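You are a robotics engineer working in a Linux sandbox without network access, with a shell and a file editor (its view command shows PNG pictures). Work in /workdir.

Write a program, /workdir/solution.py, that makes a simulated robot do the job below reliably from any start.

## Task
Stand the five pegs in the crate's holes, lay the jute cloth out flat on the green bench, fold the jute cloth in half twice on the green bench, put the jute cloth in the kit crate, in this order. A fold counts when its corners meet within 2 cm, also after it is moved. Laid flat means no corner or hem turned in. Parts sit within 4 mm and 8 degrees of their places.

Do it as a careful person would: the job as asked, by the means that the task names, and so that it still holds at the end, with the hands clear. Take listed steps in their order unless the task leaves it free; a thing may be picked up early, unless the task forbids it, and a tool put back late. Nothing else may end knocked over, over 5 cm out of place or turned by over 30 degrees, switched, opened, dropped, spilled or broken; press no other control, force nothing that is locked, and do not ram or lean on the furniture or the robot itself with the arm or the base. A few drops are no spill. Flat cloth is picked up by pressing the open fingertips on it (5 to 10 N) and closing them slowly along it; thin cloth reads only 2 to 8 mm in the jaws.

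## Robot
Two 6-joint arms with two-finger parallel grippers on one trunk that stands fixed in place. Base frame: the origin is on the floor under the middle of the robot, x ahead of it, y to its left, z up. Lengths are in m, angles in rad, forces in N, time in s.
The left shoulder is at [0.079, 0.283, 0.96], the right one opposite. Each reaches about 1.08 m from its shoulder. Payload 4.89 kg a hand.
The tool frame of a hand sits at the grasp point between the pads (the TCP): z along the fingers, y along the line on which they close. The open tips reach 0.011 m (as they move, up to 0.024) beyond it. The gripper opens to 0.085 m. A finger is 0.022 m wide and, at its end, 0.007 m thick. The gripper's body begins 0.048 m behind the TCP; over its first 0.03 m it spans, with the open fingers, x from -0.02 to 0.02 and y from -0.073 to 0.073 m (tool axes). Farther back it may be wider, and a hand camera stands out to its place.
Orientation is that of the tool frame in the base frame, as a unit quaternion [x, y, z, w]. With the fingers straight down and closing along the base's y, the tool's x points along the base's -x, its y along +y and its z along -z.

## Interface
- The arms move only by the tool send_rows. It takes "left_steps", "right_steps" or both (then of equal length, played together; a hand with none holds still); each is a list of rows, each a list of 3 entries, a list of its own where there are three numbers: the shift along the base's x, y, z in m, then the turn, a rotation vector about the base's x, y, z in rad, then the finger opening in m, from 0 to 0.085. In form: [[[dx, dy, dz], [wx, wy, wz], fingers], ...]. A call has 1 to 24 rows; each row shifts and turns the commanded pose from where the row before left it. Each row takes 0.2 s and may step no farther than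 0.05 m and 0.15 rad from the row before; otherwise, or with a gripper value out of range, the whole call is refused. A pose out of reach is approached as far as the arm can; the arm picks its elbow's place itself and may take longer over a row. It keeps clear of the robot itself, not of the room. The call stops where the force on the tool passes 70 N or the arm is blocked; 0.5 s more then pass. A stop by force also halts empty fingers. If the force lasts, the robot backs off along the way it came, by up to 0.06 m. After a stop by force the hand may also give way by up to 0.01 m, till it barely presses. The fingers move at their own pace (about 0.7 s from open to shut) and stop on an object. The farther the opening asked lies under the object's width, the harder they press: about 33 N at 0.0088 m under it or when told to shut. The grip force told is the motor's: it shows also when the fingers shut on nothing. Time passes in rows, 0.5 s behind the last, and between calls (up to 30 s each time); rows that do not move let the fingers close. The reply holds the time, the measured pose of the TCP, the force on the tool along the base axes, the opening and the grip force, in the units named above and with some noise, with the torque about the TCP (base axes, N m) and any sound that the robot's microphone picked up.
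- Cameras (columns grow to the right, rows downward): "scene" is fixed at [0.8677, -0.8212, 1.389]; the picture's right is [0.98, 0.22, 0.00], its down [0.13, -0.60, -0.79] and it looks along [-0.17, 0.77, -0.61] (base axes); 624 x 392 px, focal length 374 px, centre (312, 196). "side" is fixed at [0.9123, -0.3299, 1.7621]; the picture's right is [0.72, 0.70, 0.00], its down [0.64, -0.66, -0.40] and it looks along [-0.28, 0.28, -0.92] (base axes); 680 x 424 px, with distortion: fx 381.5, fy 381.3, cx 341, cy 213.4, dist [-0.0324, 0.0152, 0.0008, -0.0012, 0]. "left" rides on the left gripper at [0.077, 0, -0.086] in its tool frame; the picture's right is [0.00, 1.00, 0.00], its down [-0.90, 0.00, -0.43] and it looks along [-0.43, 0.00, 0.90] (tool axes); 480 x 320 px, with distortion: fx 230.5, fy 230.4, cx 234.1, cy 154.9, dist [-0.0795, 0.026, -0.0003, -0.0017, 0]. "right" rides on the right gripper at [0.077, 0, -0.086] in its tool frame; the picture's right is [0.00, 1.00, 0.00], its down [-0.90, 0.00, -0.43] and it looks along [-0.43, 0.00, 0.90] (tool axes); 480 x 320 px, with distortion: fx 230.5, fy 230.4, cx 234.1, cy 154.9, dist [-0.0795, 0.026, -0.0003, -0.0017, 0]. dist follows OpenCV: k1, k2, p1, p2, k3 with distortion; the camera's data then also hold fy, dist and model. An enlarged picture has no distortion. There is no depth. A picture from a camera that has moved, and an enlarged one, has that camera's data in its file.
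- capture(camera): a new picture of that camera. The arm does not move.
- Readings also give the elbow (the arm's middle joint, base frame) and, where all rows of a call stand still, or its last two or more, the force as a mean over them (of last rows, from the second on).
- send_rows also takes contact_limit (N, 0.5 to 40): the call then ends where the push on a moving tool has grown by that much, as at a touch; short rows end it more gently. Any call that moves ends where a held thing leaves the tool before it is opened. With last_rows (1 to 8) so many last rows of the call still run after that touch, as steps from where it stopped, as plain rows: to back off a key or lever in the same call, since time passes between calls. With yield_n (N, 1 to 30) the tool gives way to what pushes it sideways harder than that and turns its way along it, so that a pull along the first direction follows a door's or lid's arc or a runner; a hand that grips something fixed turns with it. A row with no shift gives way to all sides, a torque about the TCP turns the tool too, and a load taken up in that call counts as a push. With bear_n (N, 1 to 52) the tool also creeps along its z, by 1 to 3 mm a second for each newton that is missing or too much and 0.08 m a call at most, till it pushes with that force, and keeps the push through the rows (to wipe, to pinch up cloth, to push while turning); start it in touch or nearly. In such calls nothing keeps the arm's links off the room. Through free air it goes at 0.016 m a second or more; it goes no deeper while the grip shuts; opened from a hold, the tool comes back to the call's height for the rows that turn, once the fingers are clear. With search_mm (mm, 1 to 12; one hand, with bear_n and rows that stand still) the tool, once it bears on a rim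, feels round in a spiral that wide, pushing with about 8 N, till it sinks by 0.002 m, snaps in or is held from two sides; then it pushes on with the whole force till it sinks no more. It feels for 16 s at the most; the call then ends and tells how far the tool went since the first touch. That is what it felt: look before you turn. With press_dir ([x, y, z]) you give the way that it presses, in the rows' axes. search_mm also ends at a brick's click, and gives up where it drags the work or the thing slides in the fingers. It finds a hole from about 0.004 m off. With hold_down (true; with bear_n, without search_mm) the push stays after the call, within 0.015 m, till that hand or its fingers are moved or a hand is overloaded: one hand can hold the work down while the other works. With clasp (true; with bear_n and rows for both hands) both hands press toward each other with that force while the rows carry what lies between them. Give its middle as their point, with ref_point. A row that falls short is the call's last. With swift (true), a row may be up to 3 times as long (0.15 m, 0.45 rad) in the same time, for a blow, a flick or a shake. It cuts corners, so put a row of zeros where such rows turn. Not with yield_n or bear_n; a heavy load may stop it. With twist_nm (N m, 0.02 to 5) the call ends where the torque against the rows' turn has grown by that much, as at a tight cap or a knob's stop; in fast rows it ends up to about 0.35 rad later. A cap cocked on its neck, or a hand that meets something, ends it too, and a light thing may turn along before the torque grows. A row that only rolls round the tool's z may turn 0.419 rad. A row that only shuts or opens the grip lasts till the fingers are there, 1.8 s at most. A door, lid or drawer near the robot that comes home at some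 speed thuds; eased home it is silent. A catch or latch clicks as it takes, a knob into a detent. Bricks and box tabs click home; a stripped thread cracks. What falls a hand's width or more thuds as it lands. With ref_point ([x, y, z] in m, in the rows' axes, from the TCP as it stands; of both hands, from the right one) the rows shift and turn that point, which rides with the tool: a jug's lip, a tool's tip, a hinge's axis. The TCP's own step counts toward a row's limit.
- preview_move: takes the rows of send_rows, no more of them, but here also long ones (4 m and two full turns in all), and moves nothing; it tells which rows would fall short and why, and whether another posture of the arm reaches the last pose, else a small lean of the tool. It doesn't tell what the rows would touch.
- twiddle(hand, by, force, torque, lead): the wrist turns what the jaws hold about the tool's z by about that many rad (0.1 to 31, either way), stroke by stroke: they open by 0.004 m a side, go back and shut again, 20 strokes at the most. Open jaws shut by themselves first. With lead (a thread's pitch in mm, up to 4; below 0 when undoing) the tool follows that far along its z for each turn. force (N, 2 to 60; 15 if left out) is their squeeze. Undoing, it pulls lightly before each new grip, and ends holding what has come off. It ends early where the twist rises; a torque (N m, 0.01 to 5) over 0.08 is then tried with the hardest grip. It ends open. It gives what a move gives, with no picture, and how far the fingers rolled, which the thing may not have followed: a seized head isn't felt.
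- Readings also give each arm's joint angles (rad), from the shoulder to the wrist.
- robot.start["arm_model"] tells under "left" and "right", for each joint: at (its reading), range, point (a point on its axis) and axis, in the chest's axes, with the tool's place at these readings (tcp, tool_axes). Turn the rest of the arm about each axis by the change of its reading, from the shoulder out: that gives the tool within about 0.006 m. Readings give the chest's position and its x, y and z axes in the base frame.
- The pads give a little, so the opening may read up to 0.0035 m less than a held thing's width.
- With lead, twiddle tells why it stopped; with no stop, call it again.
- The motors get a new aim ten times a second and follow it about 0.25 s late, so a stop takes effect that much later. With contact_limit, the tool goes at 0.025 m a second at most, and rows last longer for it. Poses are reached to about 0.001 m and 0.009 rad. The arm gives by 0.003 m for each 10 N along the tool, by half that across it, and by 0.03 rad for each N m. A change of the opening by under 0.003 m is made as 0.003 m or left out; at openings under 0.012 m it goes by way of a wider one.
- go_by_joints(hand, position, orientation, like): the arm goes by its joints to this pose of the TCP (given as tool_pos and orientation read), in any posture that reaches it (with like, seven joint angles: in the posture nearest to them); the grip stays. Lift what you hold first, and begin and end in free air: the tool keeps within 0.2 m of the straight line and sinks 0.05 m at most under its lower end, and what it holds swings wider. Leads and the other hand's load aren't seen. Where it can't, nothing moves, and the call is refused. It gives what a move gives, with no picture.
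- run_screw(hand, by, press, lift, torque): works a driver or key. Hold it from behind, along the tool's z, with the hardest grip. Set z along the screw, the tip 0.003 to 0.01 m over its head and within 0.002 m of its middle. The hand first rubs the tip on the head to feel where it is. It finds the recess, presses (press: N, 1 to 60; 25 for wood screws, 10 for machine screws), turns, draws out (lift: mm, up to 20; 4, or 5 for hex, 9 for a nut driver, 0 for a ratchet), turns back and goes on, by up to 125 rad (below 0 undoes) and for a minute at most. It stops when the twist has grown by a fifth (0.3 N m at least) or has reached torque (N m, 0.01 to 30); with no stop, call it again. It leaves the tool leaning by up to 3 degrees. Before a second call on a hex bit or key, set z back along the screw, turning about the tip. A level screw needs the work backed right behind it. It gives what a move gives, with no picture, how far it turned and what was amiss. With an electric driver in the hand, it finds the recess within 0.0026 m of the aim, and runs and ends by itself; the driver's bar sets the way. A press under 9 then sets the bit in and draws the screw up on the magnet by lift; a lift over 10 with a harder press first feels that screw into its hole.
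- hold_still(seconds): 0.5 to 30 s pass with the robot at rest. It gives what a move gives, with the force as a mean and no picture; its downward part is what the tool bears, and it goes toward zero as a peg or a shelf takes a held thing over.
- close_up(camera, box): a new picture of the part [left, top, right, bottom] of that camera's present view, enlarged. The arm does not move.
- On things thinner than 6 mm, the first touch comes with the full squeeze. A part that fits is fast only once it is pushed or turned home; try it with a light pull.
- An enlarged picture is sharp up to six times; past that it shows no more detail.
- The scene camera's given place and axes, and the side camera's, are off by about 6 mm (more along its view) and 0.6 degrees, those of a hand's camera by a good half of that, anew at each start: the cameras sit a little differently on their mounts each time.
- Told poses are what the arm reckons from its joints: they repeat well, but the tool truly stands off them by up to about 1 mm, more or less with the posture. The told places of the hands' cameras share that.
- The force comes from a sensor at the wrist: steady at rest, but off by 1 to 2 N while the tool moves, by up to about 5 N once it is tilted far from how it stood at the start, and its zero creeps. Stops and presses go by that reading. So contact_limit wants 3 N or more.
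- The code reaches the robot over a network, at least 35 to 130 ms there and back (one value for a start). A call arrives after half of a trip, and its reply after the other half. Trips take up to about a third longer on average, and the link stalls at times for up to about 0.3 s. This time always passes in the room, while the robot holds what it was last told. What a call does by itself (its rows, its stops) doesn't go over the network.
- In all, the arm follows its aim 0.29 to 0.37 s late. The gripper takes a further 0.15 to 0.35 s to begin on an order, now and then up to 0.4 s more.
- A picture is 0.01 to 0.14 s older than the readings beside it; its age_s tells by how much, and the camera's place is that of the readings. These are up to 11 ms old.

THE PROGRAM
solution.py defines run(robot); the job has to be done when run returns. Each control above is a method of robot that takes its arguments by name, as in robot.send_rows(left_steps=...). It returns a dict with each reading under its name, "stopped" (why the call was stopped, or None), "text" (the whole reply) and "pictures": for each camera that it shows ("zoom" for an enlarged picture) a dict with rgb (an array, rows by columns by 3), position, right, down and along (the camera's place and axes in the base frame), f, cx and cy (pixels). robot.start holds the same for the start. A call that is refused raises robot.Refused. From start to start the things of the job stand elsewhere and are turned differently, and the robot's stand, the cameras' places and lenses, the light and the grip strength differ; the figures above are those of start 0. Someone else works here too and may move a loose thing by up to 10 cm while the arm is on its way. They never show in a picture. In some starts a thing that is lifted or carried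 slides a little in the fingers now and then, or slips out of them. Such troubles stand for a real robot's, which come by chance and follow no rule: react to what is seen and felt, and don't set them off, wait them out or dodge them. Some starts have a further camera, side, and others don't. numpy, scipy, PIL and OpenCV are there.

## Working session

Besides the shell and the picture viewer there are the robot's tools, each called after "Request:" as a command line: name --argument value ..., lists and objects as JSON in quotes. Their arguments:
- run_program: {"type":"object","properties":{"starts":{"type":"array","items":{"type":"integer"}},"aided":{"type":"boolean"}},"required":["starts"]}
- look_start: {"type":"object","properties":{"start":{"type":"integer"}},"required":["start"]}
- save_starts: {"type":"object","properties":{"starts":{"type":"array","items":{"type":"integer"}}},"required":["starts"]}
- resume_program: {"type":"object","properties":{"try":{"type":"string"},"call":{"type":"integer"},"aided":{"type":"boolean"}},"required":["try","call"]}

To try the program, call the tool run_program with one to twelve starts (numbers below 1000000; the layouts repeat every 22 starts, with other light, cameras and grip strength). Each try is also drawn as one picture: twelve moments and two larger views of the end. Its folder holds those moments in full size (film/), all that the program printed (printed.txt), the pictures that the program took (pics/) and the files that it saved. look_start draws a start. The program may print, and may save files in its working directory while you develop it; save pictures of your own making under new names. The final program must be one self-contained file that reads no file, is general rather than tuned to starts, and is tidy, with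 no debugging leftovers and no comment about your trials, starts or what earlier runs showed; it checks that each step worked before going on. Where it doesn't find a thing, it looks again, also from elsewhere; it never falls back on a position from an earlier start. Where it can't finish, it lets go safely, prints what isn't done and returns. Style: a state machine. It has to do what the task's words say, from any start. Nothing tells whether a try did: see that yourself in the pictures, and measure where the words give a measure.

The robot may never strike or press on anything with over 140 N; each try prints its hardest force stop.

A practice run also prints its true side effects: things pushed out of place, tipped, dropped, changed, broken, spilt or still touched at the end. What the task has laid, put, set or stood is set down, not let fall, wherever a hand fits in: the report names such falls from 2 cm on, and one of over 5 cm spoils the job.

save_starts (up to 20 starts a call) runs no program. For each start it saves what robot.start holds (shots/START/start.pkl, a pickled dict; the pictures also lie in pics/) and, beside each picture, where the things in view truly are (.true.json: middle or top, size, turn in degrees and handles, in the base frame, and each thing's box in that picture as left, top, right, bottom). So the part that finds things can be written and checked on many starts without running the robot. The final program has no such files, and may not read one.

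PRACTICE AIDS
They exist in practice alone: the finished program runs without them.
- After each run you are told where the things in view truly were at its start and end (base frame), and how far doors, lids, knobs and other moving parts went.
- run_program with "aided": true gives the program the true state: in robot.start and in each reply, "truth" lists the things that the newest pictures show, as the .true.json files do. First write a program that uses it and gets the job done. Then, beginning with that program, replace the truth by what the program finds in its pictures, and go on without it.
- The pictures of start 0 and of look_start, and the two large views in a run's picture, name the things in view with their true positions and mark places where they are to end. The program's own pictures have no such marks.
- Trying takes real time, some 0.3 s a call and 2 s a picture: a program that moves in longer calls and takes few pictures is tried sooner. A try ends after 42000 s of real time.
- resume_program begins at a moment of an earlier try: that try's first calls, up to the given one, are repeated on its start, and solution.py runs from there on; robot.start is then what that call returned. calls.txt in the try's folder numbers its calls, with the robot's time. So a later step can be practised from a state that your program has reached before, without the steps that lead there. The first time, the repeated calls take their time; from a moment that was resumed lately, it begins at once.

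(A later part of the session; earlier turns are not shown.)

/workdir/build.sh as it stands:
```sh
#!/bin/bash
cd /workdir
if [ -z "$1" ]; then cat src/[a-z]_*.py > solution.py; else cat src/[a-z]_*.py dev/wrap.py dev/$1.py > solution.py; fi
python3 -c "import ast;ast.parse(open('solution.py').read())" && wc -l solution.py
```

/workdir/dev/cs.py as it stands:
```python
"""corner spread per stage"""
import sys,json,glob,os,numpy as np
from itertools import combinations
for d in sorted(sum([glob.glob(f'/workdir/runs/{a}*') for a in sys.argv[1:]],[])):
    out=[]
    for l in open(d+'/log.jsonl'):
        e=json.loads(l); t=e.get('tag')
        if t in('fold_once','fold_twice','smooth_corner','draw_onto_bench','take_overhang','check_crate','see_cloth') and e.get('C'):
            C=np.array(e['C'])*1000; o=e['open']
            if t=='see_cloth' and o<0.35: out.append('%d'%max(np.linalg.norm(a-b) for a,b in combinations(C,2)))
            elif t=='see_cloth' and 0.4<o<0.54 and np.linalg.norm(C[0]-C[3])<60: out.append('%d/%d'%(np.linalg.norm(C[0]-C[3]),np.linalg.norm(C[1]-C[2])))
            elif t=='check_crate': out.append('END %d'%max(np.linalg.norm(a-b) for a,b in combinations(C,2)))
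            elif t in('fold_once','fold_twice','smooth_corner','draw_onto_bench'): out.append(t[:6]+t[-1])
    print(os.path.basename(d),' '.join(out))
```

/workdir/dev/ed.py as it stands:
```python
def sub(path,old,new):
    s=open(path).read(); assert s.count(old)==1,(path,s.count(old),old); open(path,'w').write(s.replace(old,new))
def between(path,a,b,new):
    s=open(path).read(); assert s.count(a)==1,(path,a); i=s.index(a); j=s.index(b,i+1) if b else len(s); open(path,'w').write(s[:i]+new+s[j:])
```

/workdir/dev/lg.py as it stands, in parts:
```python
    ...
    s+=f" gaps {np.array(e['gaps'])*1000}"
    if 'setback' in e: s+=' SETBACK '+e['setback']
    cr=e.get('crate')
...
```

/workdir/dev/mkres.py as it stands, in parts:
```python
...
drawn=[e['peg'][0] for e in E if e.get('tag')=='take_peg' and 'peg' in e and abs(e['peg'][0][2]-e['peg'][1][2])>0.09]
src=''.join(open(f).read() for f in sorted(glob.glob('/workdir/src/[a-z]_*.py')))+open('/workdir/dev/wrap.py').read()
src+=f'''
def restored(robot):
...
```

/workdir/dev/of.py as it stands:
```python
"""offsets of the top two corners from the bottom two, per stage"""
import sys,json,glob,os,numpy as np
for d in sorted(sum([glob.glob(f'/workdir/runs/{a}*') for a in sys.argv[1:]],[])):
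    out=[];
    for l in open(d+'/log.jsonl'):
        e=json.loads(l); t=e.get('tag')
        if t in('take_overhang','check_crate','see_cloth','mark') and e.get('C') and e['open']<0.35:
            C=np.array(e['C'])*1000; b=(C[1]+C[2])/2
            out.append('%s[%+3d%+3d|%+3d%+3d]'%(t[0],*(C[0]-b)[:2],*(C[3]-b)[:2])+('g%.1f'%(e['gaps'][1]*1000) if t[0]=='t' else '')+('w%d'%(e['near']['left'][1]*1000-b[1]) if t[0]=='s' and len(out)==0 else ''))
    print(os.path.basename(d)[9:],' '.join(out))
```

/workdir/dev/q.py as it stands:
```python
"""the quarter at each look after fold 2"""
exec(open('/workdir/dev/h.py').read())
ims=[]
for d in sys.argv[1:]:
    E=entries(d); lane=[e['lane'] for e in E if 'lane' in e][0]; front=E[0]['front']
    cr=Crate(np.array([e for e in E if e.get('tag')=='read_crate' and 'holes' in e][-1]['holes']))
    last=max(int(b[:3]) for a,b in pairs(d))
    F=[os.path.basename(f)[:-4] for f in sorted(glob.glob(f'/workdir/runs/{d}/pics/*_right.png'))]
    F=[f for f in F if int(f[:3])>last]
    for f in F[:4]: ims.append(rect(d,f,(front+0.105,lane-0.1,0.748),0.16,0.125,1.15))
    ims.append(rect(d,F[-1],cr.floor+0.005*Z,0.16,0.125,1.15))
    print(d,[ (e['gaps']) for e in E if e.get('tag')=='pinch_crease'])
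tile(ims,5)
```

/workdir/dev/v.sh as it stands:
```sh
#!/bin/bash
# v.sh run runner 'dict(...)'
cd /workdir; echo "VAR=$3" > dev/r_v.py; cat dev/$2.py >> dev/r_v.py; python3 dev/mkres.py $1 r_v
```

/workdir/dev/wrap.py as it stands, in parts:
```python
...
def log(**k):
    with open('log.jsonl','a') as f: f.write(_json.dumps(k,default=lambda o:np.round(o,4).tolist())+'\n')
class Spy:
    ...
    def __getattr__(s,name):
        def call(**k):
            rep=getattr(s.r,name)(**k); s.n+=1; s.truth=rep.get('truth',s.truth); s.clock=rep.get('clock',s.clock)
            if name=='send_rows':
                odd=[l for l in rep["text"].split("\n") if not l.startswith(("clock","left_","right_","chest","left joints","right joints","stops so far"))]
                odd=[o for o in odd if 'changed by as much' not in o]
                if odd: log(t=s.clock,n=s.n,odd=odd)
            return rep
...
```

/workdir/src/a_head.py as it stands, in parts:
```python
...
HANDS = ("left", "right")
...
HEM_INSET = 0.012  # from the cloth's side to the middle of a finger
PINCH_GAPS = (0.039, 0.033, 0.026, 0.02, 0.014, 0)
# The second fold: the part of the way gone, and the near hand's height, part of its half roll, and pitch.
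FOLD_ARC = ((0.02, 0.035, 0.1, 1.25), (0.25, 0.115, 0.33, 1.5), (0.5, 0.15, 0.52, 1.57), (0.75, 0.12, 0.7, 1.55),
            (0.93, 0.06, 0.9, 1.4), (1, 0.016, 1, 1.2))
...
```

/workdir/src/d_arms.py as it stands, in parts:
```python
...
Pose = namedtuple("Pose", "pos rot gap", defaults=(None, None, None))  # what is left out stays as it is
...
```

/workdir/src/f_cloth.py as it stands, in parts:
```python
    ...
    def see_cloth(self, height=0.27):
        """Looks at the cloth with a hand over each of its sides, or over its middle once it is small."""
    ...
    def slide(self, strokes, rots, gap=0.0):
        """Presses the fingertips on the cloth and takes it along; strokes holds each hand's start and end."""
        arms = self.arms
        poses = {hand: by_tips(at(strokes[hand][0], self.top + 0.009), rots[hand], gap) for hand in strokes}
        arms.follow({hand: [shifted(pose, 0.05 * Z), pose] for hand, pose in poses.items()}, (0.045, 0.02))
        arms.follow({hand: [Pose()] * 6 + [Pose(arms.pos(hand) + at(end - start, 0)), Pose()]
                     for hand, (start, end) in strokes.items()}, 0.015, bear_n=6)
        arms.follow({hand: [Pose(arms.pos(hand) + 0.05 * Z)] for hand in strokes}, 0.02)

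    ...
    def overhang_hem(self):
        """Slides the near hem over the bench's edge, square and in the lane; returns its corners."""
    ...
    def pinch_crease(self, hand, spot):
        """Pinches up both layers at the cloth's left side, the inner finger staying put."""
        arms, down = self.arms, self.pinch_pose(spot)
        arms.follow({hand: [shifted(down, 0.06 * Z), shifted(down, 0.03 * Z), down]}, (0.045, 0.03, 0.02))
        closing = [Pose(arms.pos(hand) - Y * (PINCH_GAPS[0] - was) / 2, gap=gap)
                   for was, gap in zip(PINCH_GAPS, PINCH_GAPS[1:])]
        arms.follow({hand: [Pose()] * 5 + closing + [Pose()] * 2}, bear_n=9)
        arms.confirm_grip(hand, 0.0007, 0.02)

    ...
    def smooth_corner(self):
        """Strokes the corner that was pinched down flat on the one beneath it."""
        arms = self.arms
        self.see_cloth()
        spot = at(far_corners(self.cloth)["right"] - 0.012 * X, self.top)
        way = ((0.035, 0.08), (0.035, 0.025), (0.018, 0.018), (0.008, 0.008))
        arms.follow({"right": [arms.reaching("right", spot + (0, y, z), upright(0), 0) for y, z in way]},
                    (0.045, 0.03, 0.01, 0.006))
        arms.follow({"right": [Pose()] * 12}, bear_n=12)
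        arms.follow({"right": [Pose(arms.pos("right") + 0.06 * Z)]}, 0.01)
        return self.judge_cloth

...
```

View /tmp/m.png

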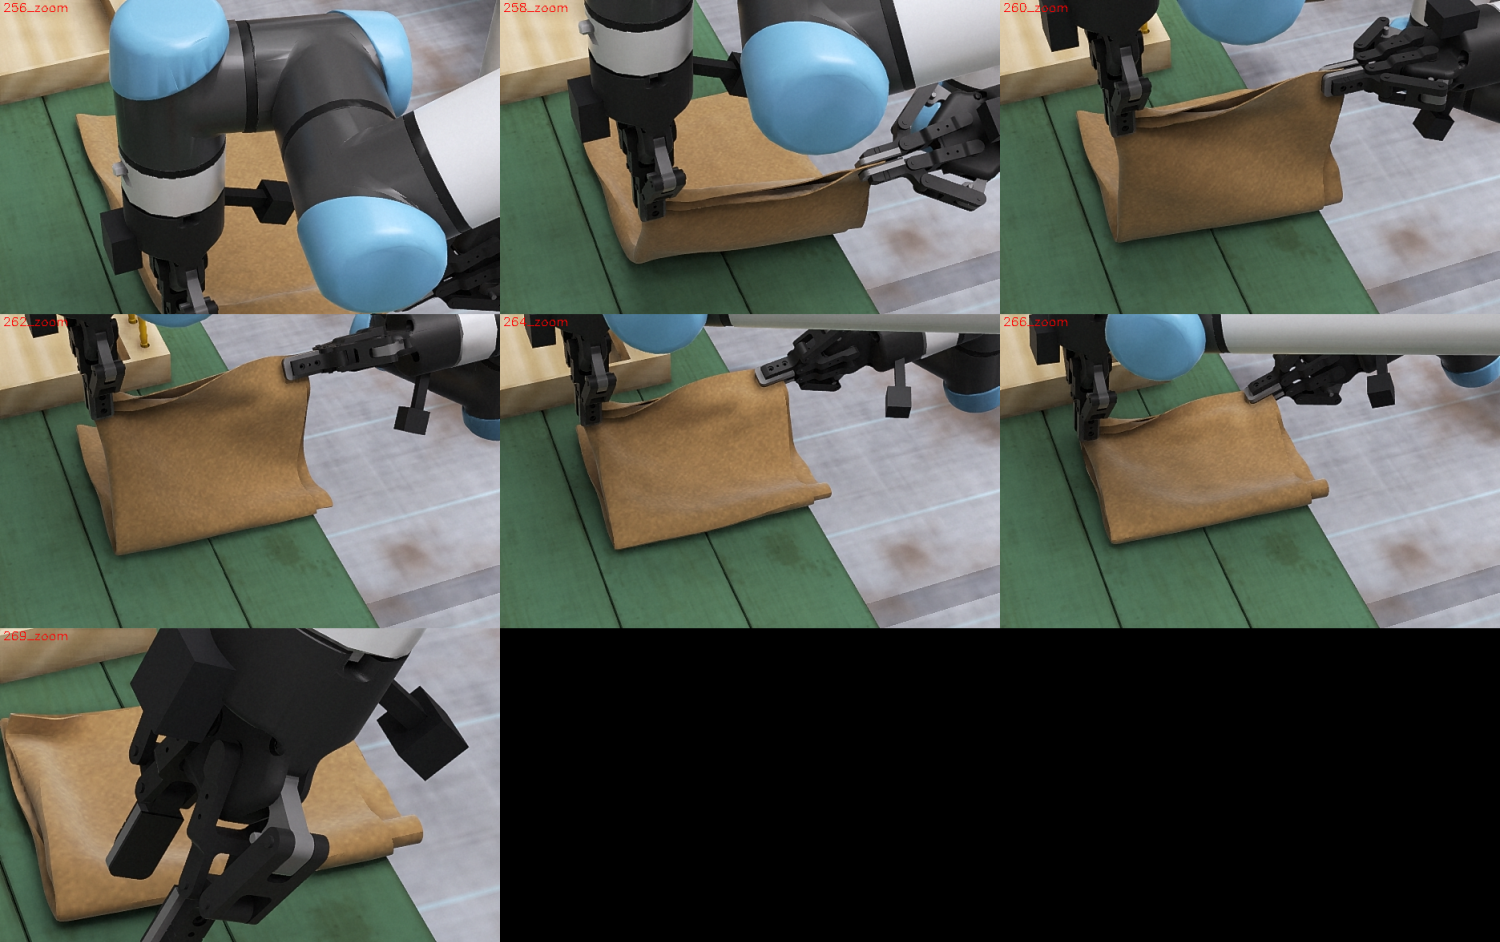

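```bash
cd /workdir; cat > /tmp/e.py <<'EOF'
import sys; sys.path.insert(0,'dev')
from ed import *
sub('src/a_head.py','(0.25, 0.115, 0.33, 1.5), (0.5, 0.15, 0.52, 1.57)','(0.25, 0.102, 0.33, 1.5), (0.5, 0.148, 0.52, 1.57)')
sub('dev/wrap.py',"""                if odd: log(""","""                if 'bear_n' in k: log(tag='bear',t=s.clock,n=s.n,gaps=[rep[h+'_finger_gap'] for h in HANDS],f=[rep[h+'_ft_force'] for h in HANDS],p=[rep[h+'_tool_pos'] for h in HANDS])
                if odd: log(""")
sub('dev/lg.py',"""    if 'setback' in e""","""    if tag=='bear': s+=f" f {np.array(e['f']).ravel()} p {np.array(e['p']).ravel()*1000}"
    if 'setback' in e""")
EOF
python3 /tmp/e.py; cat > dev/r_sl.py <<'EOF'
def run(robot):
    job,spy=restored(robot); job.folds=0; A=job.arms
    job.see_cloth()
    send=spy.__getattr__('send_rows')
    def send_rows(**k):
        r=send(**k); print([(np.round(r[h+'_tool_pos'],4).tolist(),r[h+'_ft_force']) for h in HANDS], 'bear_n' in k, len(k.get('right_steps',[])), r['clock']); return r
    spy.send_rows=send_rows
    job.overhang_hem()
EOF
dev/v.sh 034_start81 r_sl 0; python3 dev/lg.py 034_start81 survey | cut -c1-200
```

```text
  10.9 n 16 survey gaps [85.2 85.2] holeerr [1.2 0.1 1.  0.1] free None top 0.7396367693920742 front 0.5860865663778454 cams [[-3.5, -3.7, 0.4, 0.0, 0.0, -9.3], [-1.3, -2.3, 13.7, 0.0, 0.0, -6.6]] cra
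```

Request:
resume_program --try "034_start81" --call 179 --aided true

```text
start 81: the program crashed; ended at 306 s after 21 calls; force stops 0; side effects: none; picture: runs/039_start81/film.png
truly, at the start (base frame, m): ground peg middle [0.672, 0.214, 0.798], turned -54.0 degrees; ground peg middle [0.673, 0.274, 0.798], turned -54.0 degrees; ground peg middle [0.73, 0.256, 0.798], turned -54.0 degrees; ground peg middle [0.731, 0.316, 0.798], turned -54.0 degrees; ground peg middle [0.789, 0.298, 0.798], turned -54.0 degrees; jute cloth middle [0.811, 0.038, 0.744], its own corners [[0.633, 0.159, 0.741], [0.718, -0.175, 0.742], [0.724, -0.069, 0.742], [0.791, 0.107, 0.743]], 56% lying open; green bench top [0.86, -0.01, 0.74], turned -90.0 degrees; kit crate top [0.839, -0.37, 0.745], turned -90.0 degrees; peg block middle [0.716, 0.279, 0.757], turned -54.0 degrees; kit crate middle [0.82, -0.37, 0.76], turned -90.0 degrees
truly, at the end (base frame, m): ground peg middle [0.675, -0.466, 0.798], turned 144.0 degrees; ground peg middle [0.678, -0.37, 0.798], turned 139.0 degrees; ground peg middle [0.678, -0.418, 0.798], turned 139.0 degrees; ground peg middle [0.678, -0.274, 0.798], turned 135.0 degrees; ground peg middle [0.675, -0.322, 0.798], turned 136.0 degrees; jute cloth middle [0.776, -0.016, 0.74], its own corners [[0.991, 0.175, 0.741], [1.007, -0.18, 0.741], [0.572, -0.202, 0.734], [0.567, 0.151, 0.716]], 99% lying open; green bench top [0.86, -0.01, 0.74], turned -90.0 degrees; kit crate top [0.838, -0.37, 0.745], turned -90.0 degrees; peg block middle [0.716, 0.279, 0.757], turned -54.0 degrees; kit crate middle [0.819, -0.37, 0.76], turned -90.0 degrees
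[([0.6454, 0.1326, 0.7735], [0.2, 0.1, 0.1]), ([0.6459, -0.1733, 0.7728], [0.5, 0.3, 1.7])] False 15 277.6
[([0.6032, 0.1326, 0.7658], [2.1, 0.7, 6.2]), ([0.6021, -0.1745, 0.7661], [1.5, 0.0, 5.8])] True 10 280.3
[([0.6019, 0.1326, 0.8134], [-0.1, 0.0, -0.2]), ([0.6017, -0.175, 0.8148], [0.5, 0.0, 0.8])] False 3 281.6
[([0.6677, 0.1479, 0.9524], [-0.2, -0.3, 0.0]), ([0.6674, -0.1915, 0.9524], [-0.2, -0.3, 1.3])] False 13 284.8
[([0.6077, 0.1299, 0.7723], [-0.3, 0.4, 0.4]), ([0.6171, -0.174, 0.7729], [0.3, -0.5, 2.2])] False 15 288.8
[([0.6023, 0.1305, 0.7657], [1.7, 0.0, 4.4]), ([0.6017, -0.1747, 0.7663], [0.8, -0.3, 1.8])] True 8 291.1
[([0.6018, 0.1312, 0.8138], [-0.1, 0.2, -0.3]), ([0.6023, -0.1747, 0.8173], [0.3, -0.2, 1.0])] False 3 292.3
[([0.6683, 0.1478, 0.9521], [-0.3, 0.1, -0.3]), ([0.6683, -0.1912, 0.9523], [-0.5, -0.3, 0.9])] False 13 295.6
[([0.6067, 0.13, 0.7729], [0.2, 0.0, 0.2]), ([0.6164, -0.1751, 0.7726], [0.8, 0.1, 1.9])] False 15 299.5
[([0.6023, 0.131, 0.7659], [1.8, 0.8, 6.8]), ([0.602, -0.1751, 0.7666], [1.0, -0.1, 1.1])] True 8 301.8
[([0.6015, 0.1306, 0.8131], [-0.2, 0.1, -0.3]), ([0.6016, -0.1751, 0.817], [0.6, 0.0, 1.2])] False 3 303.1
[([0.6673, 0.1486, 0.9526], [-0.4, 0.0, -0.2]), ([0.6675, -0.1926, 0.9522], [-0.2, -0.6, 1.2])] False 13 306.3
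Traceback (most recent call last):
  File "solution.py", line 1261, in run
    job.overhang_hem()
    ~~~~~~~~~~~~~~~~^^
  File "solution.py", line 909, in overhang_hem
    raise Setback("the cloth does not slide over the bench's edge")
<run_path>.Setback: the cloth does not slide over the bench's edge
```

```bash
cd /workdir; cat > /tmp/e.py <<'EOF'
import sys; sys.path.insert(0,'dev')
from ed import *
sub('src/f_cloth.py','[Pose()] * 6 + [Pose(arms','[Pose()] * PRESS_ROWS + [Pose(arms')
sub('src/f_cloth.py','[Pose()] * 5 + closing','[Pose()] * PRESS_ROWS + closing')
sub('src/f_cloth.py','[Pose()] * 12}','[Pose()] * PRESS_ROWS}')
sub('src/a_head.py','PINCH_GAPS = (','PRESS_ROWS = 12  # still rows in which the fingertips settle on the cloth\nPINCH_GAPS = (')
EOF
python3 /tmp/e.py; ./build.sh r_all
```

```text
1244 solution.py
```

Request:
run_program --starts '[58,61,68,67,71,78,81,82,85,86,87,88]' --aided true

```text
start 58: the program ran to its end; ended at 432 s after 243 calls; force stops 0; side effects: none; picture: runs/040_start58/film.png
truly, at the start (base frame, m): ground peg middle [0.74, 0.243, 0.798], turned -95.0 degrees; ground peg middle [0.78, 0.288, 0.798], turned -95.0 degrees; ground peg middle [0.812, 0.237, 0.798], turned -95.0 degrees; ground peg middle [0.852, 0.282, 0.798], turned -95.0 degrees; ground peg middle [0.884, 0.231, 0.798], turned -95.0 degrees; jute cloth middle [0.746, -0.001, 0.743], its own corners [[0.603, 0.159, 0.741], [0.603, -0.185, 0.742], [0.635, -0.084, 0.742], [0.745, 0.069, 0.743]], 54% lying open; green bench top [0.86, -0.01, 0.74], turned -90.0 degrees; kit crate top [0.839, -0.37, 0.745], turned -90.0 degrees; peg block middle [0.816, 0.264, 0.757], turned -95.0 degrees; kit crate middle [0.82,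 -0.37, 0.76], turned -90.0 degrees
truly, at the end (base frame, m): ground peg middle [0.673, -0.465, 0.798], turned 101.0 degrees; ground peg middle [0.672, -0.323, 0.798], turned 97.0 degrees; ground peg middle [0.674, -0.418, 0.798], turned 101.0 degrees; ground peg middle [0.674, -0.274, 0.798], turned 96.0 degrees; ground peg middle [0.674, -0.371, 0.798], turned 100.0 degrees; jute cloth middle [0.82, -0.36, 0.749], its own corners [[0.723, -0.453, 0.752], [0.72, -0.446, 0.746], [0.72, -0.443, 0.748], [0.723, -0.454, 0.747]], 26% lying open; green bench top [0.86, -0.01, 0.74], turned -90.0 degrees; kit crate top [0.835, -0.371, 0.745], turned -90.0 degrees; kit crate middle [0.816, -0.371, 0.76], turned -90.0 degrees; peg block middle [0.816, 0.264, 0.757], turned -95.0 degrees

start 61: the program ran to its end; ended at 428 s after 243 calls; force stops 0; side effects: none; picture: runs/040_start61/film.png
truly, at the start (base frame, m): ground peg middle [0.707, 0.3, 0.798], turned -76.0 degrees; ground peg middle [0.73, 0.355, 0.798], turned -76.0 degrees; ground peg middle [0.776, 0.317, 0.798], turned -76.0 degrees; ground peg middle [0.8, 0.373, 0.798], turned -76.0 degrees; ground peg middle [0.846, 0.335, 0.798], turned -76.0 degrees; jute cloth middle [0.798, 0.032, 0.743], its own corners [[0.654, 0.192, 0.741], [0.655, -0.152, 0.742], [0.686, -0.051, 0.742], [0.797, 0.102, 0.743]], 55% lying open; green bench top [0.86, 0.04, 0.74], turned -90.0 degrees; kit crate top [0.839, -0.32, 0.745], turned -90.0 degrees; kit crate middle [0.82, -0.32, 0.76], turned -90.0 degrees; peg block middle [0.771, 0.344, 0.757], turned -76.0 degrees
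truly, at the end (base frame, m): ground peg middle [0.678, -0.416, 0.798], turned 109.0 degrees; ground peg middle [0.677, -0.272, 0.798], turned 106.0 degrees; ground peg middle [0.678, -0.368, 0.798], turned 111.0 degrees; ground peg middle [0.677, -0.225, 0.798], turned 106.0 degrees; ground peg middle [0.678, -0.32, 0.798], turned 105.0 degrees; jute cloth middle [0.83, -0.316, 0.749], its own corners [[0.73, -0.406, 0.752], [0.724, -0.398, 0.746], [0.725, -0.397, 0.748], [0.73, -0.404, 0.747]], 26% lying open; green bench top [0.86, 0.04, 0.74], turned -90.0 degrees; kit crate top [0.838, -0.32, 0.745], turned -90.0 degrees; kit crate middle [0.819, -0.32, 0.76], turned -90.0 degrees; peg block middle [0.771, 0.344, 0.757], turned -76.0 degrees

start 68: the program ran to its end; ended at 431 s after 243 calls; force stops 0; side effects: none; picture: runs/040_start68/film.png
truly, at the start (base frame, m): ground peg middle [0.718, 0.284, 0.798], turned -72.0 degrees; ground peg middle [0.737, 0.34, 0.798], turned -72.0 degrees; ground peg middle [0.786, 0.306, 0.798], turned -72.0 degrees; ground peg middle [0.806, 0.363, 0.798], turned -72.0 degrees; ground peg middle [0.855, 0.328, 0.798], turned -72.0 degrees; jute cloth middle [0.778, -0.016, 0.744], its own corners [[0.634, 0.144, 0.741], [0.635, -0.2, 0.742], [0.666, -0.099, 0.742], [0.775, 0.054, 0.743]], 55% lying open; green bench top [0.86, -0.01, 0.74], turned -90.0 degrees; kit crate top [0.839, -0.37, 0.745], turned -90.0 degrees; peg block middle [0.779, 0.332, 0.757], turned -72.0 degrees; kit crate middle [0.82, -0.37, 0.76], turned -90.0 degrees
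truly, at the end (base frame, m): ground peg middle [0.675, -0.466, 0.798], turned 120.0 degrees; ground peg middle [0.677, -0.37, 0.798], turned 113.0 degrees; ground peg middle [0.675, -0.418, 0.798], turned 109.0 degrees; ground peg middle [0.677, -0.276, 0.798], turned 109.0 degrees; ground peg middle [0.675, -0.322, 0.798], turned 112.0 degrees; jute cloth middle [0.828, -0.368, 0.749], its own corners [[0.727, -0.456, 0.752], [0.724, -0.446, 0.746], [0.721, -0.444, 0.747], [0.722, -0.456, 0.746]], 26% lying open; green bench top [0.86, -0.01, 0.74], turned -90.0 degrees; kit crate top [0.838, -0.37, 0.745], turned -90.0 degrees; kit crate middle [0.819, -0.37, 0.76], turned -90.0 degrees; peg block middle [0.779, 0.332, 0.757], turned -72.0 degrees

start 67: the program ran to its end; ended at 453 s after 255 calls; force stops 0; side effects: none; picture: runs/040_start67/film.png
truly, at the start (base frame, m): ground peg middle [0.729, 0.13, 0.798], turned -68.0 degrees; ground peg middle [0.744, 0.188, 0.798], turned -68.0 degrees; ground peg middle [0.796, 0.157, 0.798], turned -68.0 degrees; ground peg middle [0.811, 0.215, 0.798], turned -68.0 degrees; ground peg middle [0.863, 0.184, 0.798], turned -68.0 degrees; jute cloth middle [0.834, -0.111, 0.743], its own corners [[0.655, 0.008, 0.741], [0.742, -0.325, 0.742], [0.747, -0.22, 0.742], [0.814, -0.041, 0.744]], 56% lying open; green bench top [0.91, -0.11, 0.74], turned -90.0 degrees; kit crate top [0.889, -0.47, 0.745], turned -90.0 degrees; peg block middle [0.787, 0.182, 0.757], turned -68.0 degrees
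truly, at the end (base frame, m): ground peg middle [0.729, -0.567, 0.798], turned 136.0 degrees; ground peg middle [0.729, -0.471, 0.798], turned 133.0 degrees; ground peg middle [0.729, -0.518, 0.798], turned 133.0 degrees; ground peg middle [0.729, -0.375, 0.798], turned 130.0 degrees; ground peg middle [0.729, -0.423, 0.798], turned 131.0 degrees; jute cloth middle [0.876, -0.463, 0.751], its own corners [[0.781, -0.555, 0.752], [0.774, -0.541, 0.746], [0.771, -0.539, 0.747], [0.774, -0.556, 0.75]], 26% lying open; green bench top [0.91, -0.11, 0.74], turned -90.0 degrees; kit crate top [0.89, -0.471, 0.745], turned -90.0 degrees; kit crate middle [0.87, -0.471, 0.76], turned -90.0 degrees; peg block middle [0.787, 0.182, 0.757], turned -68.0 degrees

start 71: the program ran to its end; ended at 434 s after 244 calls; force stops 0; side effects: none; picture: runs/040_start71/film.png
truly, at the start (base frame, m): ground peg middle [0.826, 0.277, 0.798], turned -58.0 degrees; ground peg middle [0.83, 0.336, 0.798], turned -58.0 degrees; ground peg middle [0.887, 0.315, 0.798], turned -58.0 degrees; ground peg middle [0.891, 0.375, 0.798], turned -58.0 degrees; ground peg middle [0.947, 0.354, 0.798], turned -58.0 degrees; jute cloth middle [0.862, -0.003, 0.744], its own corners [[0.682, 0.116, 0.741], [0.769, -0.217, 0.742], [0.774, -0.111, 0.742], [0.843, 0.064, 0.743]], 56% lying open; green bench top [0.86, -0.01, 0.74], turned -90.0 degrees; kit crate top [0.839, -0.37, 0.745], turned -90.0 degrees; kit crate middle [0.82, -0.37, 0.76], turned -90.0 degrees
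truly, at the end (base frame, m): ground peg middle [0.676, -0.467, 0.798], turned 134.0 degrees; ground peg middle [0.674, -0.419, 0.798], turned 130.0 degrees; ground peg middle [0.676, -0.37, 0.798], turned 132.0 degrees; ground peg middle [0.674, -0.322, 0.798], turned 127.0 degrees; ground peg middle [0.675, -0.274, 0.798], turned 128.0 degrees; jute cloth middle [0.831, -0.369, 0.752], its own corners [[0.727, -0.452, 0.752], [0.725, -0.444, 0.746], [0.725, -0.444, 0.748], [0.726, -0.453, 0.75]], 24% lying open; green bench top [0.86, -0.01, 0.74], turned -90.0 degrees; kit crate top [0.837, -0.371, 0.745], turned -90.0 degrees; kit crate middle [0.818, -0.371, 0.76], turned -90.0 degrees; peg block middle [0.874, 0.338, 0.757], turned -58.0 degrees

start 78: the program ran to its end; ended at 420 s after 244 calls; force stops 0; side effects: none; picture: runs/040_start78/film.png
truly, at the start (base frame, m): ground peg middle [0.817, 0.242, 0.798], turned -97.0 degrees; ground peg middle [0.859, 0.285, 0.798], turned -97.0 degrees; ground peg middle [0.889, 0.233, 0.798], turned -97.0 degrees; ground peg middle [0.931, 0.276, 0.798], turned -97.0 degrees; ground peg middle [0.96, 0.224, 0.798], turned -97.0 degrees; jute cloth middle [0.861, -0.03, 0.743], its own corners [[0.694, 0.107, 0.741], [0.747, -0.233, 0.742], [0.763, -0.129, 0.742], [0.847, 0.04, 0.743]], 55% lying open; green bench top [0.86, -0.01, 0.74], turned -90.0 degrees; kit crate top [0.839, -0.37, 0.745], turned -90.0 degrees; kit crate middle [0.82, -0.37, 0.76], turned -90.0 degrees; peg block middle [0.894, 0.259, 0.757], turned -97.0 degrees
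truly, at the end (base frame, m): ground peg middle [0.678, -0.466, 0.798], turned 97.0 degrees; ground peg middle [0.678, -0.371, 0.798], turned 93.0 degrees; ground peg middle [0.677, -0.418, 0.798], turned 96.0 degrees; ground peg middle [0.678, -0.275, 0.798], turned 93.0 degrees; ground peg middle [0.677, -0.322, 0.798], turned 97.0 degrees; jute cloth middle [0.832, -0.354, 0.75], its own corners [[0.745, -0.462, 0.746], [0.738, -0.436, 0.746], [0.738, -0.427, 0.748], [0.737, -0.439, 0.749]], 27% lying open; green bench top [0.86, -0.01, 0.74], turned -90.0 degrees; kit crate top [0.839, -0.371, 0.745], turned -90.0 degrees; kit crate middle [0.82, -0.371, 0.76], turned -90.0 degrees; peg block middle [0.894, 0.259, 0.757], turned -97.0 degrees

start 81: the program ran to its end; ended at 415 s after 243 calls; force stops 0; side effects: none; picture: runs/040_start81/film.png
truly, at the start (base frame, m): ground peg middle [0.672, 0.214, 0.798], turned -54.0 degrees; ground peg middle [0.673, 0.274, 0.798], turned -54.0 degrees; ground peg middle [0.73, 0.256, 0.798], turned -54.0 degrees; ground peg middle [0.731, 0.316, 0.798], turned -54.0 degrees; ground peg middle [0.789, 0.298, 0.798], turned -54.0 degrees; jute cloth middle [0.811, 0.038, 0.744], its own corners [[0.633, 0.159, 0.741], [0.718, -0.175, 0.742], [0.724, -0.069, 0.742], [0.791, 0.107, 0.743]], 56% lying open; green bench top [0.86, -0.01, 0.74], turned -90.0 degrees; kit crate top [0.839, -0.37, 0.745], turned -90.0 degrees; peg block middle [0.716, 0.279, 0.757], turned -54.0 degrees; kit crate middle [0.82, -0.37, 0.76], turned -90.0 degrees
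truly, at the end (base frame, m): ground peg middle [0.675, -0.466, 0.798], turned 143.0 degrees; ground peg middle [0.675, -0.37, 0.798], turned 139.0 degrees; ground peg middle [0.675, -0.418, 0.798], turned 139.0 degrees; ground peg middle [0.675, -0.274, 0.798], turned 134.0 degrees; ground peg middle [0.675, -0.322, 0.798], turned 135.0 degrees; jute cloth middle [0.823, -0.361, 0.749], its own corners [[0.731, -0.458, 0.751], [0.73, -0.457, 0.746], [0.73, -0.456, 0.748], [0.729, -0.457, 0.749]], 26% lying open; green bench top [0.86, -0.01, 0.74], turned -90.0 degrees; kit crate top [0.838, -0.37, 0.745], turned -90.0 degrees; kit crate middle [0.818, -0.37, 0.76], turned -90.0 degrees; peg block middle [0.716, 0.279, 0.757], turned -54.0 degrees

start 82: the program ran to its end; ended at 422 s after 244 calls; force stops 0; side effects: none; picture: runs/040_start82/film.png
truly, at the start (base frame, m): ground peg middle [0.802, 0.238, 0.798], turned -88.0 degrees; ground peg middle [0.836, 0.287, 0.798], turned -88.0 degrees; ground peg middle [0.874, 0.241, 0.798], turned -88.0 degrees; ground peg middle [0.908, 0.29, 0.798], turned -88.0 degrees; ground peg middle [0.946, 0.244, 0.798], turned -88.0 degrees; jute cloth middle [0.839, -0.001, 0.743], its own corners [[0.734, 0.187, 0.741], [0.658, -0.149, 0.742], [0.712, -0.057, 0.742], [0.854, 0.068, 0.743]], 56% lying open; green bench top [0.86, -0.01, 0.74], turned -90.0 degrees; kit crate top [0.839, -0.37, 0.745], turned -90.0 degrees; peg block middle [0.875, 0.268, 0.757], turned -88.0 degrees; kit crate middle [0.82, -0.37, 0.76], turned -90.0 degrees
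truly, at the end (base frame, m): ground peg middle [0.677, -0.466, 0.798], turned 106.0 degrees; ground peg middle [0.677, -0.37, 0.798], turned 103.0 degrees; ground peg middle [0.677, -0.418, 0.798], turned 104.0 degrees; ground peg middle [0.675, -0.274, 0.798], turned 103.0 degrees; ground peg middle [0.677, -0.322, 0.798], turned 105.0 degrees; jute cloth middle [0.827, -0.363, 0.75], its own corners [[0.731, -0.456, 0.751], [0.72, -0.444, 0.746], [0.72, -0.442, 0.748], [0.733, -0.455, 0.746]], 26% lying open; green bench top [0.86, -0.01, 0.74], turned -90.0 degrees; kit crate top [0.838, -0.37, 0.745], turned -90.0 degrees; kit crate middle [0.818, -0.37, 0.76], turned -90.0 degrees; peg block middle [0.875, 0.268, 0.757], turned -88.0 degrees

start 85: the program ran to its end; ended at 429 s after 243 calls; force stops 0; side effects: none; picture: runs/040_start85/film.png
truly, at the start (base frame, m): ground peg middle [0.79, 0.254, 0.798], turned -107.0 degrees; ground peg middle [0.839, 0.29, 0.798], turned -107.0 degrees; ground peg middle [0.859, 0.233, 0.798], turned -107.0 degrees; ground peg middle [0.908, 0.268, 0.798], turned -107.0 degrees; ground peg middle [0.928, 0.212, 0.798], turned -107.0 degrees; jute cloth middle [0.829, 0.016, 0.744], its own corners [[0.701, 0.188, 0.741], [0.671, -0.155, 0.742], [0.71, -0.058, 0.742], [0.833, 0.085, 0.743]], 55% lying open; green bench top [0.86, -0.01, 0.74], turned -90.0 degrees; kit crate top [0.839, -0.37, 0.745], turned -90.0 degrees; peg block middle [0.868, 0.258, 0.757], turned -107.0 degrees; kit crate middle [0.82, -0.37, 0.76], turned -90.0 degrees
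truly, at the end (base frame, m): ground peg middle [0.673, -0.466, 0.798], turned 81.0 degrees; ground peg middle [0.674, -0.32, 0.798], turned 80.0 degrees; ground peg middle [0.675, -0.418, 0.798], turned 85.0 degrees; ground peg middle [0.674, -0.274, 0.798], turned 81.0 degrees; ground peg middle [0.675, -0.369, 0.798], turned 82.0 degrees; jute cloth middle [0.829, -0.364, 0.749], its own corners [[0.728, -0.452, 0.752], [0.726, -0.449, 0.746], [0.727, -0.446, 0.748], [0.728, -0.45, 0.749]], 25% lying open; green bench top [0.86, -0.01, 0.74], turned -90.0 degrees; kit crate top [0.836, -0.37, 0.745], turned -90.0 degrees; kit crate middle [0.817, -0.37, 0.76], turned -90.0 degrees; peg block middle [0.868, 0.258, 0.757], turned -107.0 degrees

start 86: the program ran to its end; ended at 436 s after 243 calls; force stops 0; side effects: none; picture: runs/040_start86/film.png
truly, at the start (base frame, m): ground peg middle [0.648, 0.292, 0.798], turned -87.0 degrees; ground peg middle [0.681, 0.341, 0.798], turned -87.0 degrees; ground peg middle [0.719, 0.295, 0.798], turned -87.0 degrees; ground peg middle [0.753, 0.344, 0.798], turned -87.0 degrees; ground peg middle [0.791, 0.298, 0.798], turned -87.0 degrees; jute cloth middle [0.81, -0.019, 0.744], its own corners [[0.655, 0.131, 0.741], [0.682, -0.213, 0.742], [0.706, -0.11, 0.742], [0.804, 0.05, 0.743]], 55% lying open; green bench top [0.86, -0.01, 0.74], turned -90.0 degrees; kit crate top [0.839, -0.37, 0.745], turned -90.0 degrees; kit crate middle [0.82, -0.37, 0.76], turned -90.0 degrees; peg block middle [0.72, 0.321, 0.757], turned -87.0 degrees
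truly, at the end (base frame, m): ground peg middle [0.678, -0.37, 0.798], turned 104.0 degrees; ground peg middle [0.678, -0.275, 0.798], turned 101.0 degrees; ground peg middle [0.678, -0.467, 0.798], turned 104.0 degrees; ground peg middle [0.678, -0.322, 0.798], turned 102.0 degrees; ground peg middle [0.678, -0.418, 0.798], turned 104.0 degrees; jute cloth middle [0.821, -0.361, 0.75], its own corners [[0.73, -0.455, 0.751], [0.721, -0.45, 0.746], [0.722, -0.449, 0.748], [0.726, -0.452, 0.751]], 26% lying open; green bench top [0.86, -0.01, 0.74], turned -90.0 degrees; kit crate top [0.839, -0.371, 0.745], turned -90.0 degrees; kit crate middle [0.819, -0.371, 0.76], turned -90.0 degrees; peg block middle [0.72, 0.321, 0.757], turned -87.0 degrees

start 87: the program ran to its end; ended at 423 s after 243 calls; force stops 0; side effects: none; picture: runs/040_start87/film.png
truly, at the start (base frame, m): ground peg middle [0.624, 0.374, 0.798], turned -95.0 degrees; ground peg middle [0.663, 0.419, 0.798], turned -95.0 degrees; ground peg middle [0.695, 0.368, 0.798], turned -95.0 degrees; ground peg middle [0.735, 0.413, 0.798], turned -95.0 degrees; ground peg middle [0.767, 0.362, 0.798], turned -95.0 degrees; jute cloth middle [0.831, 0.135, 0.744], its own corners [[0.669, 0.278, 0.741], [0.71, -0.063, 0.742], [0.73, 0.039, 0.742], [0.821, 0.203, 0.743]], 55% lying open; green bench top [0.86, 0.09, 0.74], turned -90.0 degrees; kit crate top [0.839, -0.27, 0.745], turned -90.0 degrees; peg block middle [0.699, 0.395, 0.757], turned -95.0 degrees; kit crate middle [0.82, -0.27, 0.76], turned -90.0 degrees
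truly, at the end (base frame, m): ground peg middle [0.677, -0.271, 0.798], turned 90.0 degrees; ground peg middle [0.677, -0.173, 0.798], turned 85.0 degrees; ground peg middle [0.677, -0.318, 0.798], turned 90.0 degrees; ground peg middle [0.677, -0.222, 0.798], turned 86.0 degrees; ground peg middle [0.677, -0.365, 0.798], turned 89.0 degrees; jute cloth middle [0.836, -0.272, 0.752], its own corners [[0.733, -0.364, 0.748], [0.737, -0.349, 0.747], [0.736, -0.345, 0.748], [0.738, -0.349, 0.749]], 26% lying open; green bench top [0.86, 0.09, 0.74], turned -90.0 degrees; kit crate top [0.838, -0.27, 0.745], turned -90.0 degrees; kit crate middle [0.818, -0.27, 0.76], turned -90.0 degrees; peg block middle [0.699, 0.395, 0.757], turned -95.0 degrees

start 88: the program ran to its end; ended at 442 s after 243 calls; force stops 0; side effects: none; picture: runs/040_start88/film.png
truly, at the start (base frame, m): ground peg middle [0.67, 0.26, 0.798], turned -82.0 degrees; ground peg middle [0.699, 0.313, 0.798], turned -82.0 degrees; ground peg middle [0.741, 0.27, 0.798], turned -82.0 degrees; ground peg middle [0.77, 0.323, 0.798], turned -82.0 degrees; ground peg middle [0.812, 0.28, 0.798], turned -82.0 degrees; jute cloth middle [0.791, -0.028, 0.743], its own corners [[0.688, 0.161, 0.741], [0.61, -0.175, 0.742], [0.663, -0.083, 0.742], [0.806, 0.04, 0.743]], 56% lying open; green bench top [0.86, -0.01, 0.74], turned -90.0 degrees; kit crate top [0.839, -0.37, 0.745], turned -90.0 degrees; peg block middle [0.739, 0.297, 0.757], turned -82.0 degrees; kit crate middle [0.82, -0.37, 0.76], turned -90.0 degrees
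truly, at the end (base frame, m): ground peg middle [0.676, -0.466, 0.798], turned 109.0 degrees; ground peg middle [0.678, -0.322, 0.798], turned 105.0 degrees; ground peg middle [0.677, -0.419, 0.798], turned 109.0 degrees; ground peg middle [0.676, -0.274, 0.798], turned 105.0 degrees; ground peg middle [0.676, -0.371, 0.798], turned 108.0 degrees; jute cloth middle [0.819, -0.36, 0.75], its own corners [[0.73, -0.456, 0.752], [0.721, -0.451, 0.746], [0.721, -0.45, 0.748], [0.727, -0.458, 0.747]], 26% lying open; green bench top [0.86, -0.01, 0.74], turned -90.0 degrees; kit crate top [0.839, -0.37, 0.745], turned -90.0 degrees; kit crate middle [0.819, -0.37, 0.76], turned -90.0 degrees; peg block middle [0.739, 0.297, 0.757], turned -82.0 degrees
```

```bash
cd /workdir; python3 dev/cs.py 040; python3 dev/of.py 040; for s in 78 87 67; do echo $s; python3 dev/lg.py 040_start$s see_cloth take_overhang pinch_crease fold_twice | grep " C " | tail -11 | cut -c12-200; done
```

```text
040_start58 fold_oe 4/2 7/3 fold_te 15 smoothr 16 draw_oh 13 15 END 11
040_start61 fold_oe 5/2 9/3 fold_te 13 smoothr 12 draw_oh 10 13 END 11
040_start67 draw_oh draw_oh fold_oe 2/5 2/6 fold_te 16 smoothr 16 draw_oh 16 16 END 19
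040_start68 fold_oe 4/4 8/4 fold_te 14 smoothr 13 draw_oh 11 14 END 14
040_start71 fold_oe 2/3 3/3 fold_te 14 smoothr 15 draw_oh 12 16 END 10
040_start78 fold_oe 5/3 9/3 fold_te 27 smoothr 33 draw_oh 36 34 END 35
040_start81 fold_oe 5/3 7/3 fold_te 10 smoothr 9 draw_oh 7 11 END 5
040_start82 fold_oe 5/2 10/3 fold_te 17 smoothr 17 draw_oh 15 17 END 18
040_start85 fold_oe 4/4 5/3 fold_te 13 smoothr 12 draw_oh 9 13 END 7
040_start86 fold_oe 3/3 3/2 fold_te 14 smoothr 13 draw_oh 10 15 END 11
040_start87 fold_oe 2/4 4/5 fold_te 14 smoothr 15 draw_oh 14 16 END 19
040_start88 fold_oe 5/2 8/2 fold_te 15 smoothr 15 draw_oh 11 15 END 11
58 s[ -2-11| +0 -8]w163 s[ -2-12| +0 -9] s[ +0-12| +0 -9] s[ -2-11| +0 -9] t[ -2-12| -1-11]g4.1 c[ +3 -8| +3 -9]
61 s[ +1 -6| +3 -2]w170 s[ -2 -7| +3 -3] s[ -1 -7| +2 -4] s[ -3 -8| +3 -4] t[ -2 -7| +3 -4]g4.6 c[ +5 -8| +5 -6]
67 s[ +1-13| -1-12]w158 s[ +0-14| -2-13] s[ +1-14| -1-14] s[ +0-14| -2-14] t[ +0-15| -1-16]g5.0 c[ +8-15| +1-16]
68 s[ -2 -9| -3 -7]w162 s[ -4 -9| -3 -7] s[ -2-10| -3 -9] s[ -4-10| -3 -9] t[ -4 -9| -4 -9]g4.8 c[ +4-11| +0-11]
71 s[ -2-10| -3 -9]w162 s[ -3-10| -3 -8] s[ -1-11| -2 -9] s[ -3-10| -3 -8] t[ -3-10| -3 -9]g4.9 c[ +2 -8| +1 -9]
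78 s[ -6-22| -7 -8]w156 s[-16-23| -5 -6] s[-19-28| -5 -8] s[-20-24| -4 -7] t[-21-27| -5 -9]g3.2 c[ +7-30| -1 -7]
81 s[ -3 -4| -3 +1]w169 s[ -4 -3| -2 +1] s[ -2 -4| -2 +1] s[ -3 -4| -2 +1] t[ -3 -3| -3 +0]g4.8 c[ +1 -1| -1 +0]
82 s[ +6-13| +9-12]w165 s[ +4-15| +8-12] s[ +5-14| +9-12] s[ +4-15| +8-12] t[ +4-14| +7-13]g4.4 c[+11-13|+13-12]
85 s[ -3 -7| -2 -2]w167 s[ -4 -7| -3 -2] s[ +0 -7| +0 -2] s[ -3 -6| -2 -2] t[ -3 -6| -1 -2]g4.8 c[ +1 -4| +1 -2]
86 s[ +2 -7| +0 -1]w166 s[ +2 -7| +0 -1] s[ +4 -7| +2 +0] s[ +3 -8| +1 -1] t[ +2 -7| +1 -1]g4.9 c[ +8 -5| +4 -2]
87 s[ -1-11| -1 -3]w155 s[ -9 -9| -2 -1] s[ -8 -9| +0 -1] s[-11-10| -2 -1] t[-11-12| -2 -3]g6.1 c[ -3-17| +1 -2]
88 s[ +1 -8| +2 -6]w166 s[ +1 -8| +2 -6] s[ +4 -9| +3 -6] s[ +2 -8| +2 -6] t[ +2 -9| +2 -7]g4.8 c[ +9 -5| +6 -7]
78
 C [[998, 168, 743], [996, -188, 741], [560, -182, 752], [561, 161, 752]] open 1.0
 C [[613, 167, 741], [615, -188, 741], [612, -188, 743], [613, 164, 745]] open 0.52
 C [[569, 169, 730], [565, -187, 733], [562, -187, 733], [566, 166, 738]] open 0.51
 C [[563, 167, 751], [565, -187, 733], [563, -187, 734], [561, 164, 753]] open 0.51
 C [[563, 167, 751], [575, -180, 741], [572, -173, 742], [561, 164, 753]] open 0.47
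 C [[563, -190, 743], [570, -171, 736], [568, -164, 736], [562, -176, 740]] open 0.24
 C [[563, -190, 743], [570, -171, 736], [568, -164, 736], [562, -176, 740]] open 0.24
 C [[553, -191, 725], [570, -171, 736], [569, -164, 736], [564, -174, 732]] open 0.27
 C [[604, -198, 741], [624, -173, 741], [622, -166, 742], [618, -178, 741]] open 0.28
 C [[558, -195, 735], [579, -174, 741], [577, -167, 742], [574, -178, 738]] open 0.28
 C [[553, -197, 756], [576, -173, 745], [573, -166, 745], [569, -179, 748]] open 0.28
87
 C [[1000, 256, 742], [998, -100, 741], [561, -94, 752], [565, 249, 751]] open 0.99
 C [[617, 257, 741], [617, -98, 741], [613, -97, 743], [617, 255, 743]] open 0.52
 C [[568, 255, 731], [567, -101, 734], [562, -100, 735], [566, 254, 735]] open 0.51
 C [[563, 253, 752], [567, -101, 734], [563, -100, 735], [562, 251, 753]] open 0.52
 C [[563, 253, 752], [572, -96, 739], [569, -93, 741], [562, 251, 753]] open 0.49
 C [[565, -100, 743], [569, -91, 736], [563, -87, 736], [565, -92, 744]] open 0.24
 C [[565, -100, 743], [569, -91, 736], [563, -87, 736], [565, -92, 744]] open 0.24
 C [[557, -98, 743], [569, -91, 737], [563, -87, 736], [564, -90, 743]] open 0.25
 C [[604, -98, 746], [616, -91, 741], [609, -87, 742], [612, -90, 745]] open 0.26
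 C [[556, -98, 740], [570, -90, 738], [564, -86, 738], [565, -89, 741]] open 0.26
 C [[556, -100, 756], [570, -90, 746], [564, -86, 750], [565, -91, 750]] open 0.26
67
 C [[1049, 72, 743], [1045, -284, 741], [609, -277, 752], [613, 66, 751]] open 1.0
 C [[660, 75, 741], [662, -280, 741], [657, -279, 742], [660, 75, 743]] open 0.52
 C [[619, 69, 731], [619, -287, 737], [613, -285, 737], [619, 69, 733]] open 0.51
 C [[614, 68, 751], [619, -287, 737], [613, -286, 737], [613, 67, 753]] open 0.51
 C [[614, 68, 751], [625, -283, 740], [619, -282, 741], [613, 67, 753]] open 0.49
 C [[618, -295, 745], [620, -282, 738], [613, -281, 738], [615, -294, 744]] open 0.26
 C [[618, -295, 745], [620, -282, 738], [613, -281, 738], [615, -294, 744]] open 0.26
 C [[616, -295, 744], [619, -282, 737], [613, -280, 737], [614, -294, 743]] open 0.26
 C [[655, -295, 746], [657, -282, 741], [651, -280, 742], [653, -295, 744]] open 0.27
 C [[614, -295, 743], [617, -281, 736], [611, -280, 736], [612, -295, 742]] open 0.27
 C [[611, -295, 754], [615, -281, 749], [608, -279, 753], [610, -296, 753]] open 0.26
```

```bash
cd /workdir; python3 dev/q.py 040_start78 040_start87 040_start82 040_start58; for s in 58 61 67 68 71 78 81 82 85 86 87 88; do python3 - <<EOF
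import json,numpy as np
E=[json.loads(l) for l in open('runs/040_start$s/log.jsonl')]
i=[k for k,e in enumerate(E) if e.get('tag')=='pinch_crease'][0]
a=[e for e in E[:i] if e.get('tag')=='take_overhang'][-1]; b=E[i]; p=[e for e in E[:i] if e.get('tag')=='bear'][-1]
print($s,b['gaps'],((np.array(b['C'])-a['C'])*1000)[1:3,:2].round().ravel(),p['f'],p['p'][0])
EOF
done
```

```text
040_start78 [[0.0048, 0.0024]]
040_start87 [[0.0055, 0.0025]]
040_start82 [[0.0087, 0.0032]]
040_start58 [[0.0067, 0.0022]]
58 [0.0067, 0.0022] [4. 2. 5. 3.] [[-2.1, 3.3, 8.8], [1.7, 1.0, 14.9]] [0.7645, 0.1359, 0.7652]
61 [0.0101, 0.0028] [4. 3. 5. 3.] [[-1.7, 3.0, 8.6], [3.6, 4.4, 14.6]] [0.7682, 0.1743, 0.7655]
67 [0.0026, 0.0059] [6. 4. 6. 4.] [[5.5, -0.1, 13.7], [-1.3, 2.9, 9.2]] [0.6116, 0.0578, 0.7527]
68 [0.0048, 0.0024] [5. 3. 4. 3.] [[-1.2, 2.5, 9.3], [2.4, 1.5, 12.2]] [0.7672, 0.1359, 0.7655]
71 [0.0088, 0.0024] [5. 3. 5. 2.] [[-1.4, 1.6, 10.1], [5.4, 0.9, 12.5]] [0.7675, 0.1438, 0.7651]
78 [0.0048, 0.0024] [10.  7.  9. 14.] [[-4.5, 2.7, 10.9], [4.2, -1.1, 13.4]] [0.7672, 0.1351, 0.7657]
81 [0.0032, 0.0028] [5. 4. 4. 4.] [[-1.6, 2.7, 9.0], [3.9, 2.6, 12.7]] [0.7641, 0.1336, 0.7658]
82 [0.0087, 0.0032] [4. 2. 5. 2.] [[-2.2, 3.0, 10.9], [3.6, -0.8, 13.0]] [0.7676, 0.1328, 0.7655]
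85 [0.0112, 0.0027] [4. 2. 4. 2.] [[-0.7, 2.5, 9.0], [6.3, -4.1, 17.1]] [0.7633, 0.129, 0.7647]
86 [0.0041, 0.0023] [4. 4. 4. 4.] [[-2.5, 1.5, 8.0], [8.3, -6.7, 11.3]] [0.7676, 0.1466, 0.7662]
87 [0.0055, 0.0025] [5. 5. 6. 7.] [[-2.9, 3.6, 10.7], [2.1, 1.9, 12.4]] [0.768, 0.2238, 0.7661]
88 [0.0099, 0.0028] [4. 2. 4. 3.] [[-0.3, 1.9, 9.2], [4.7, -4.1, 13.8]] [0.7671, 0.1347, 0.7657]
```

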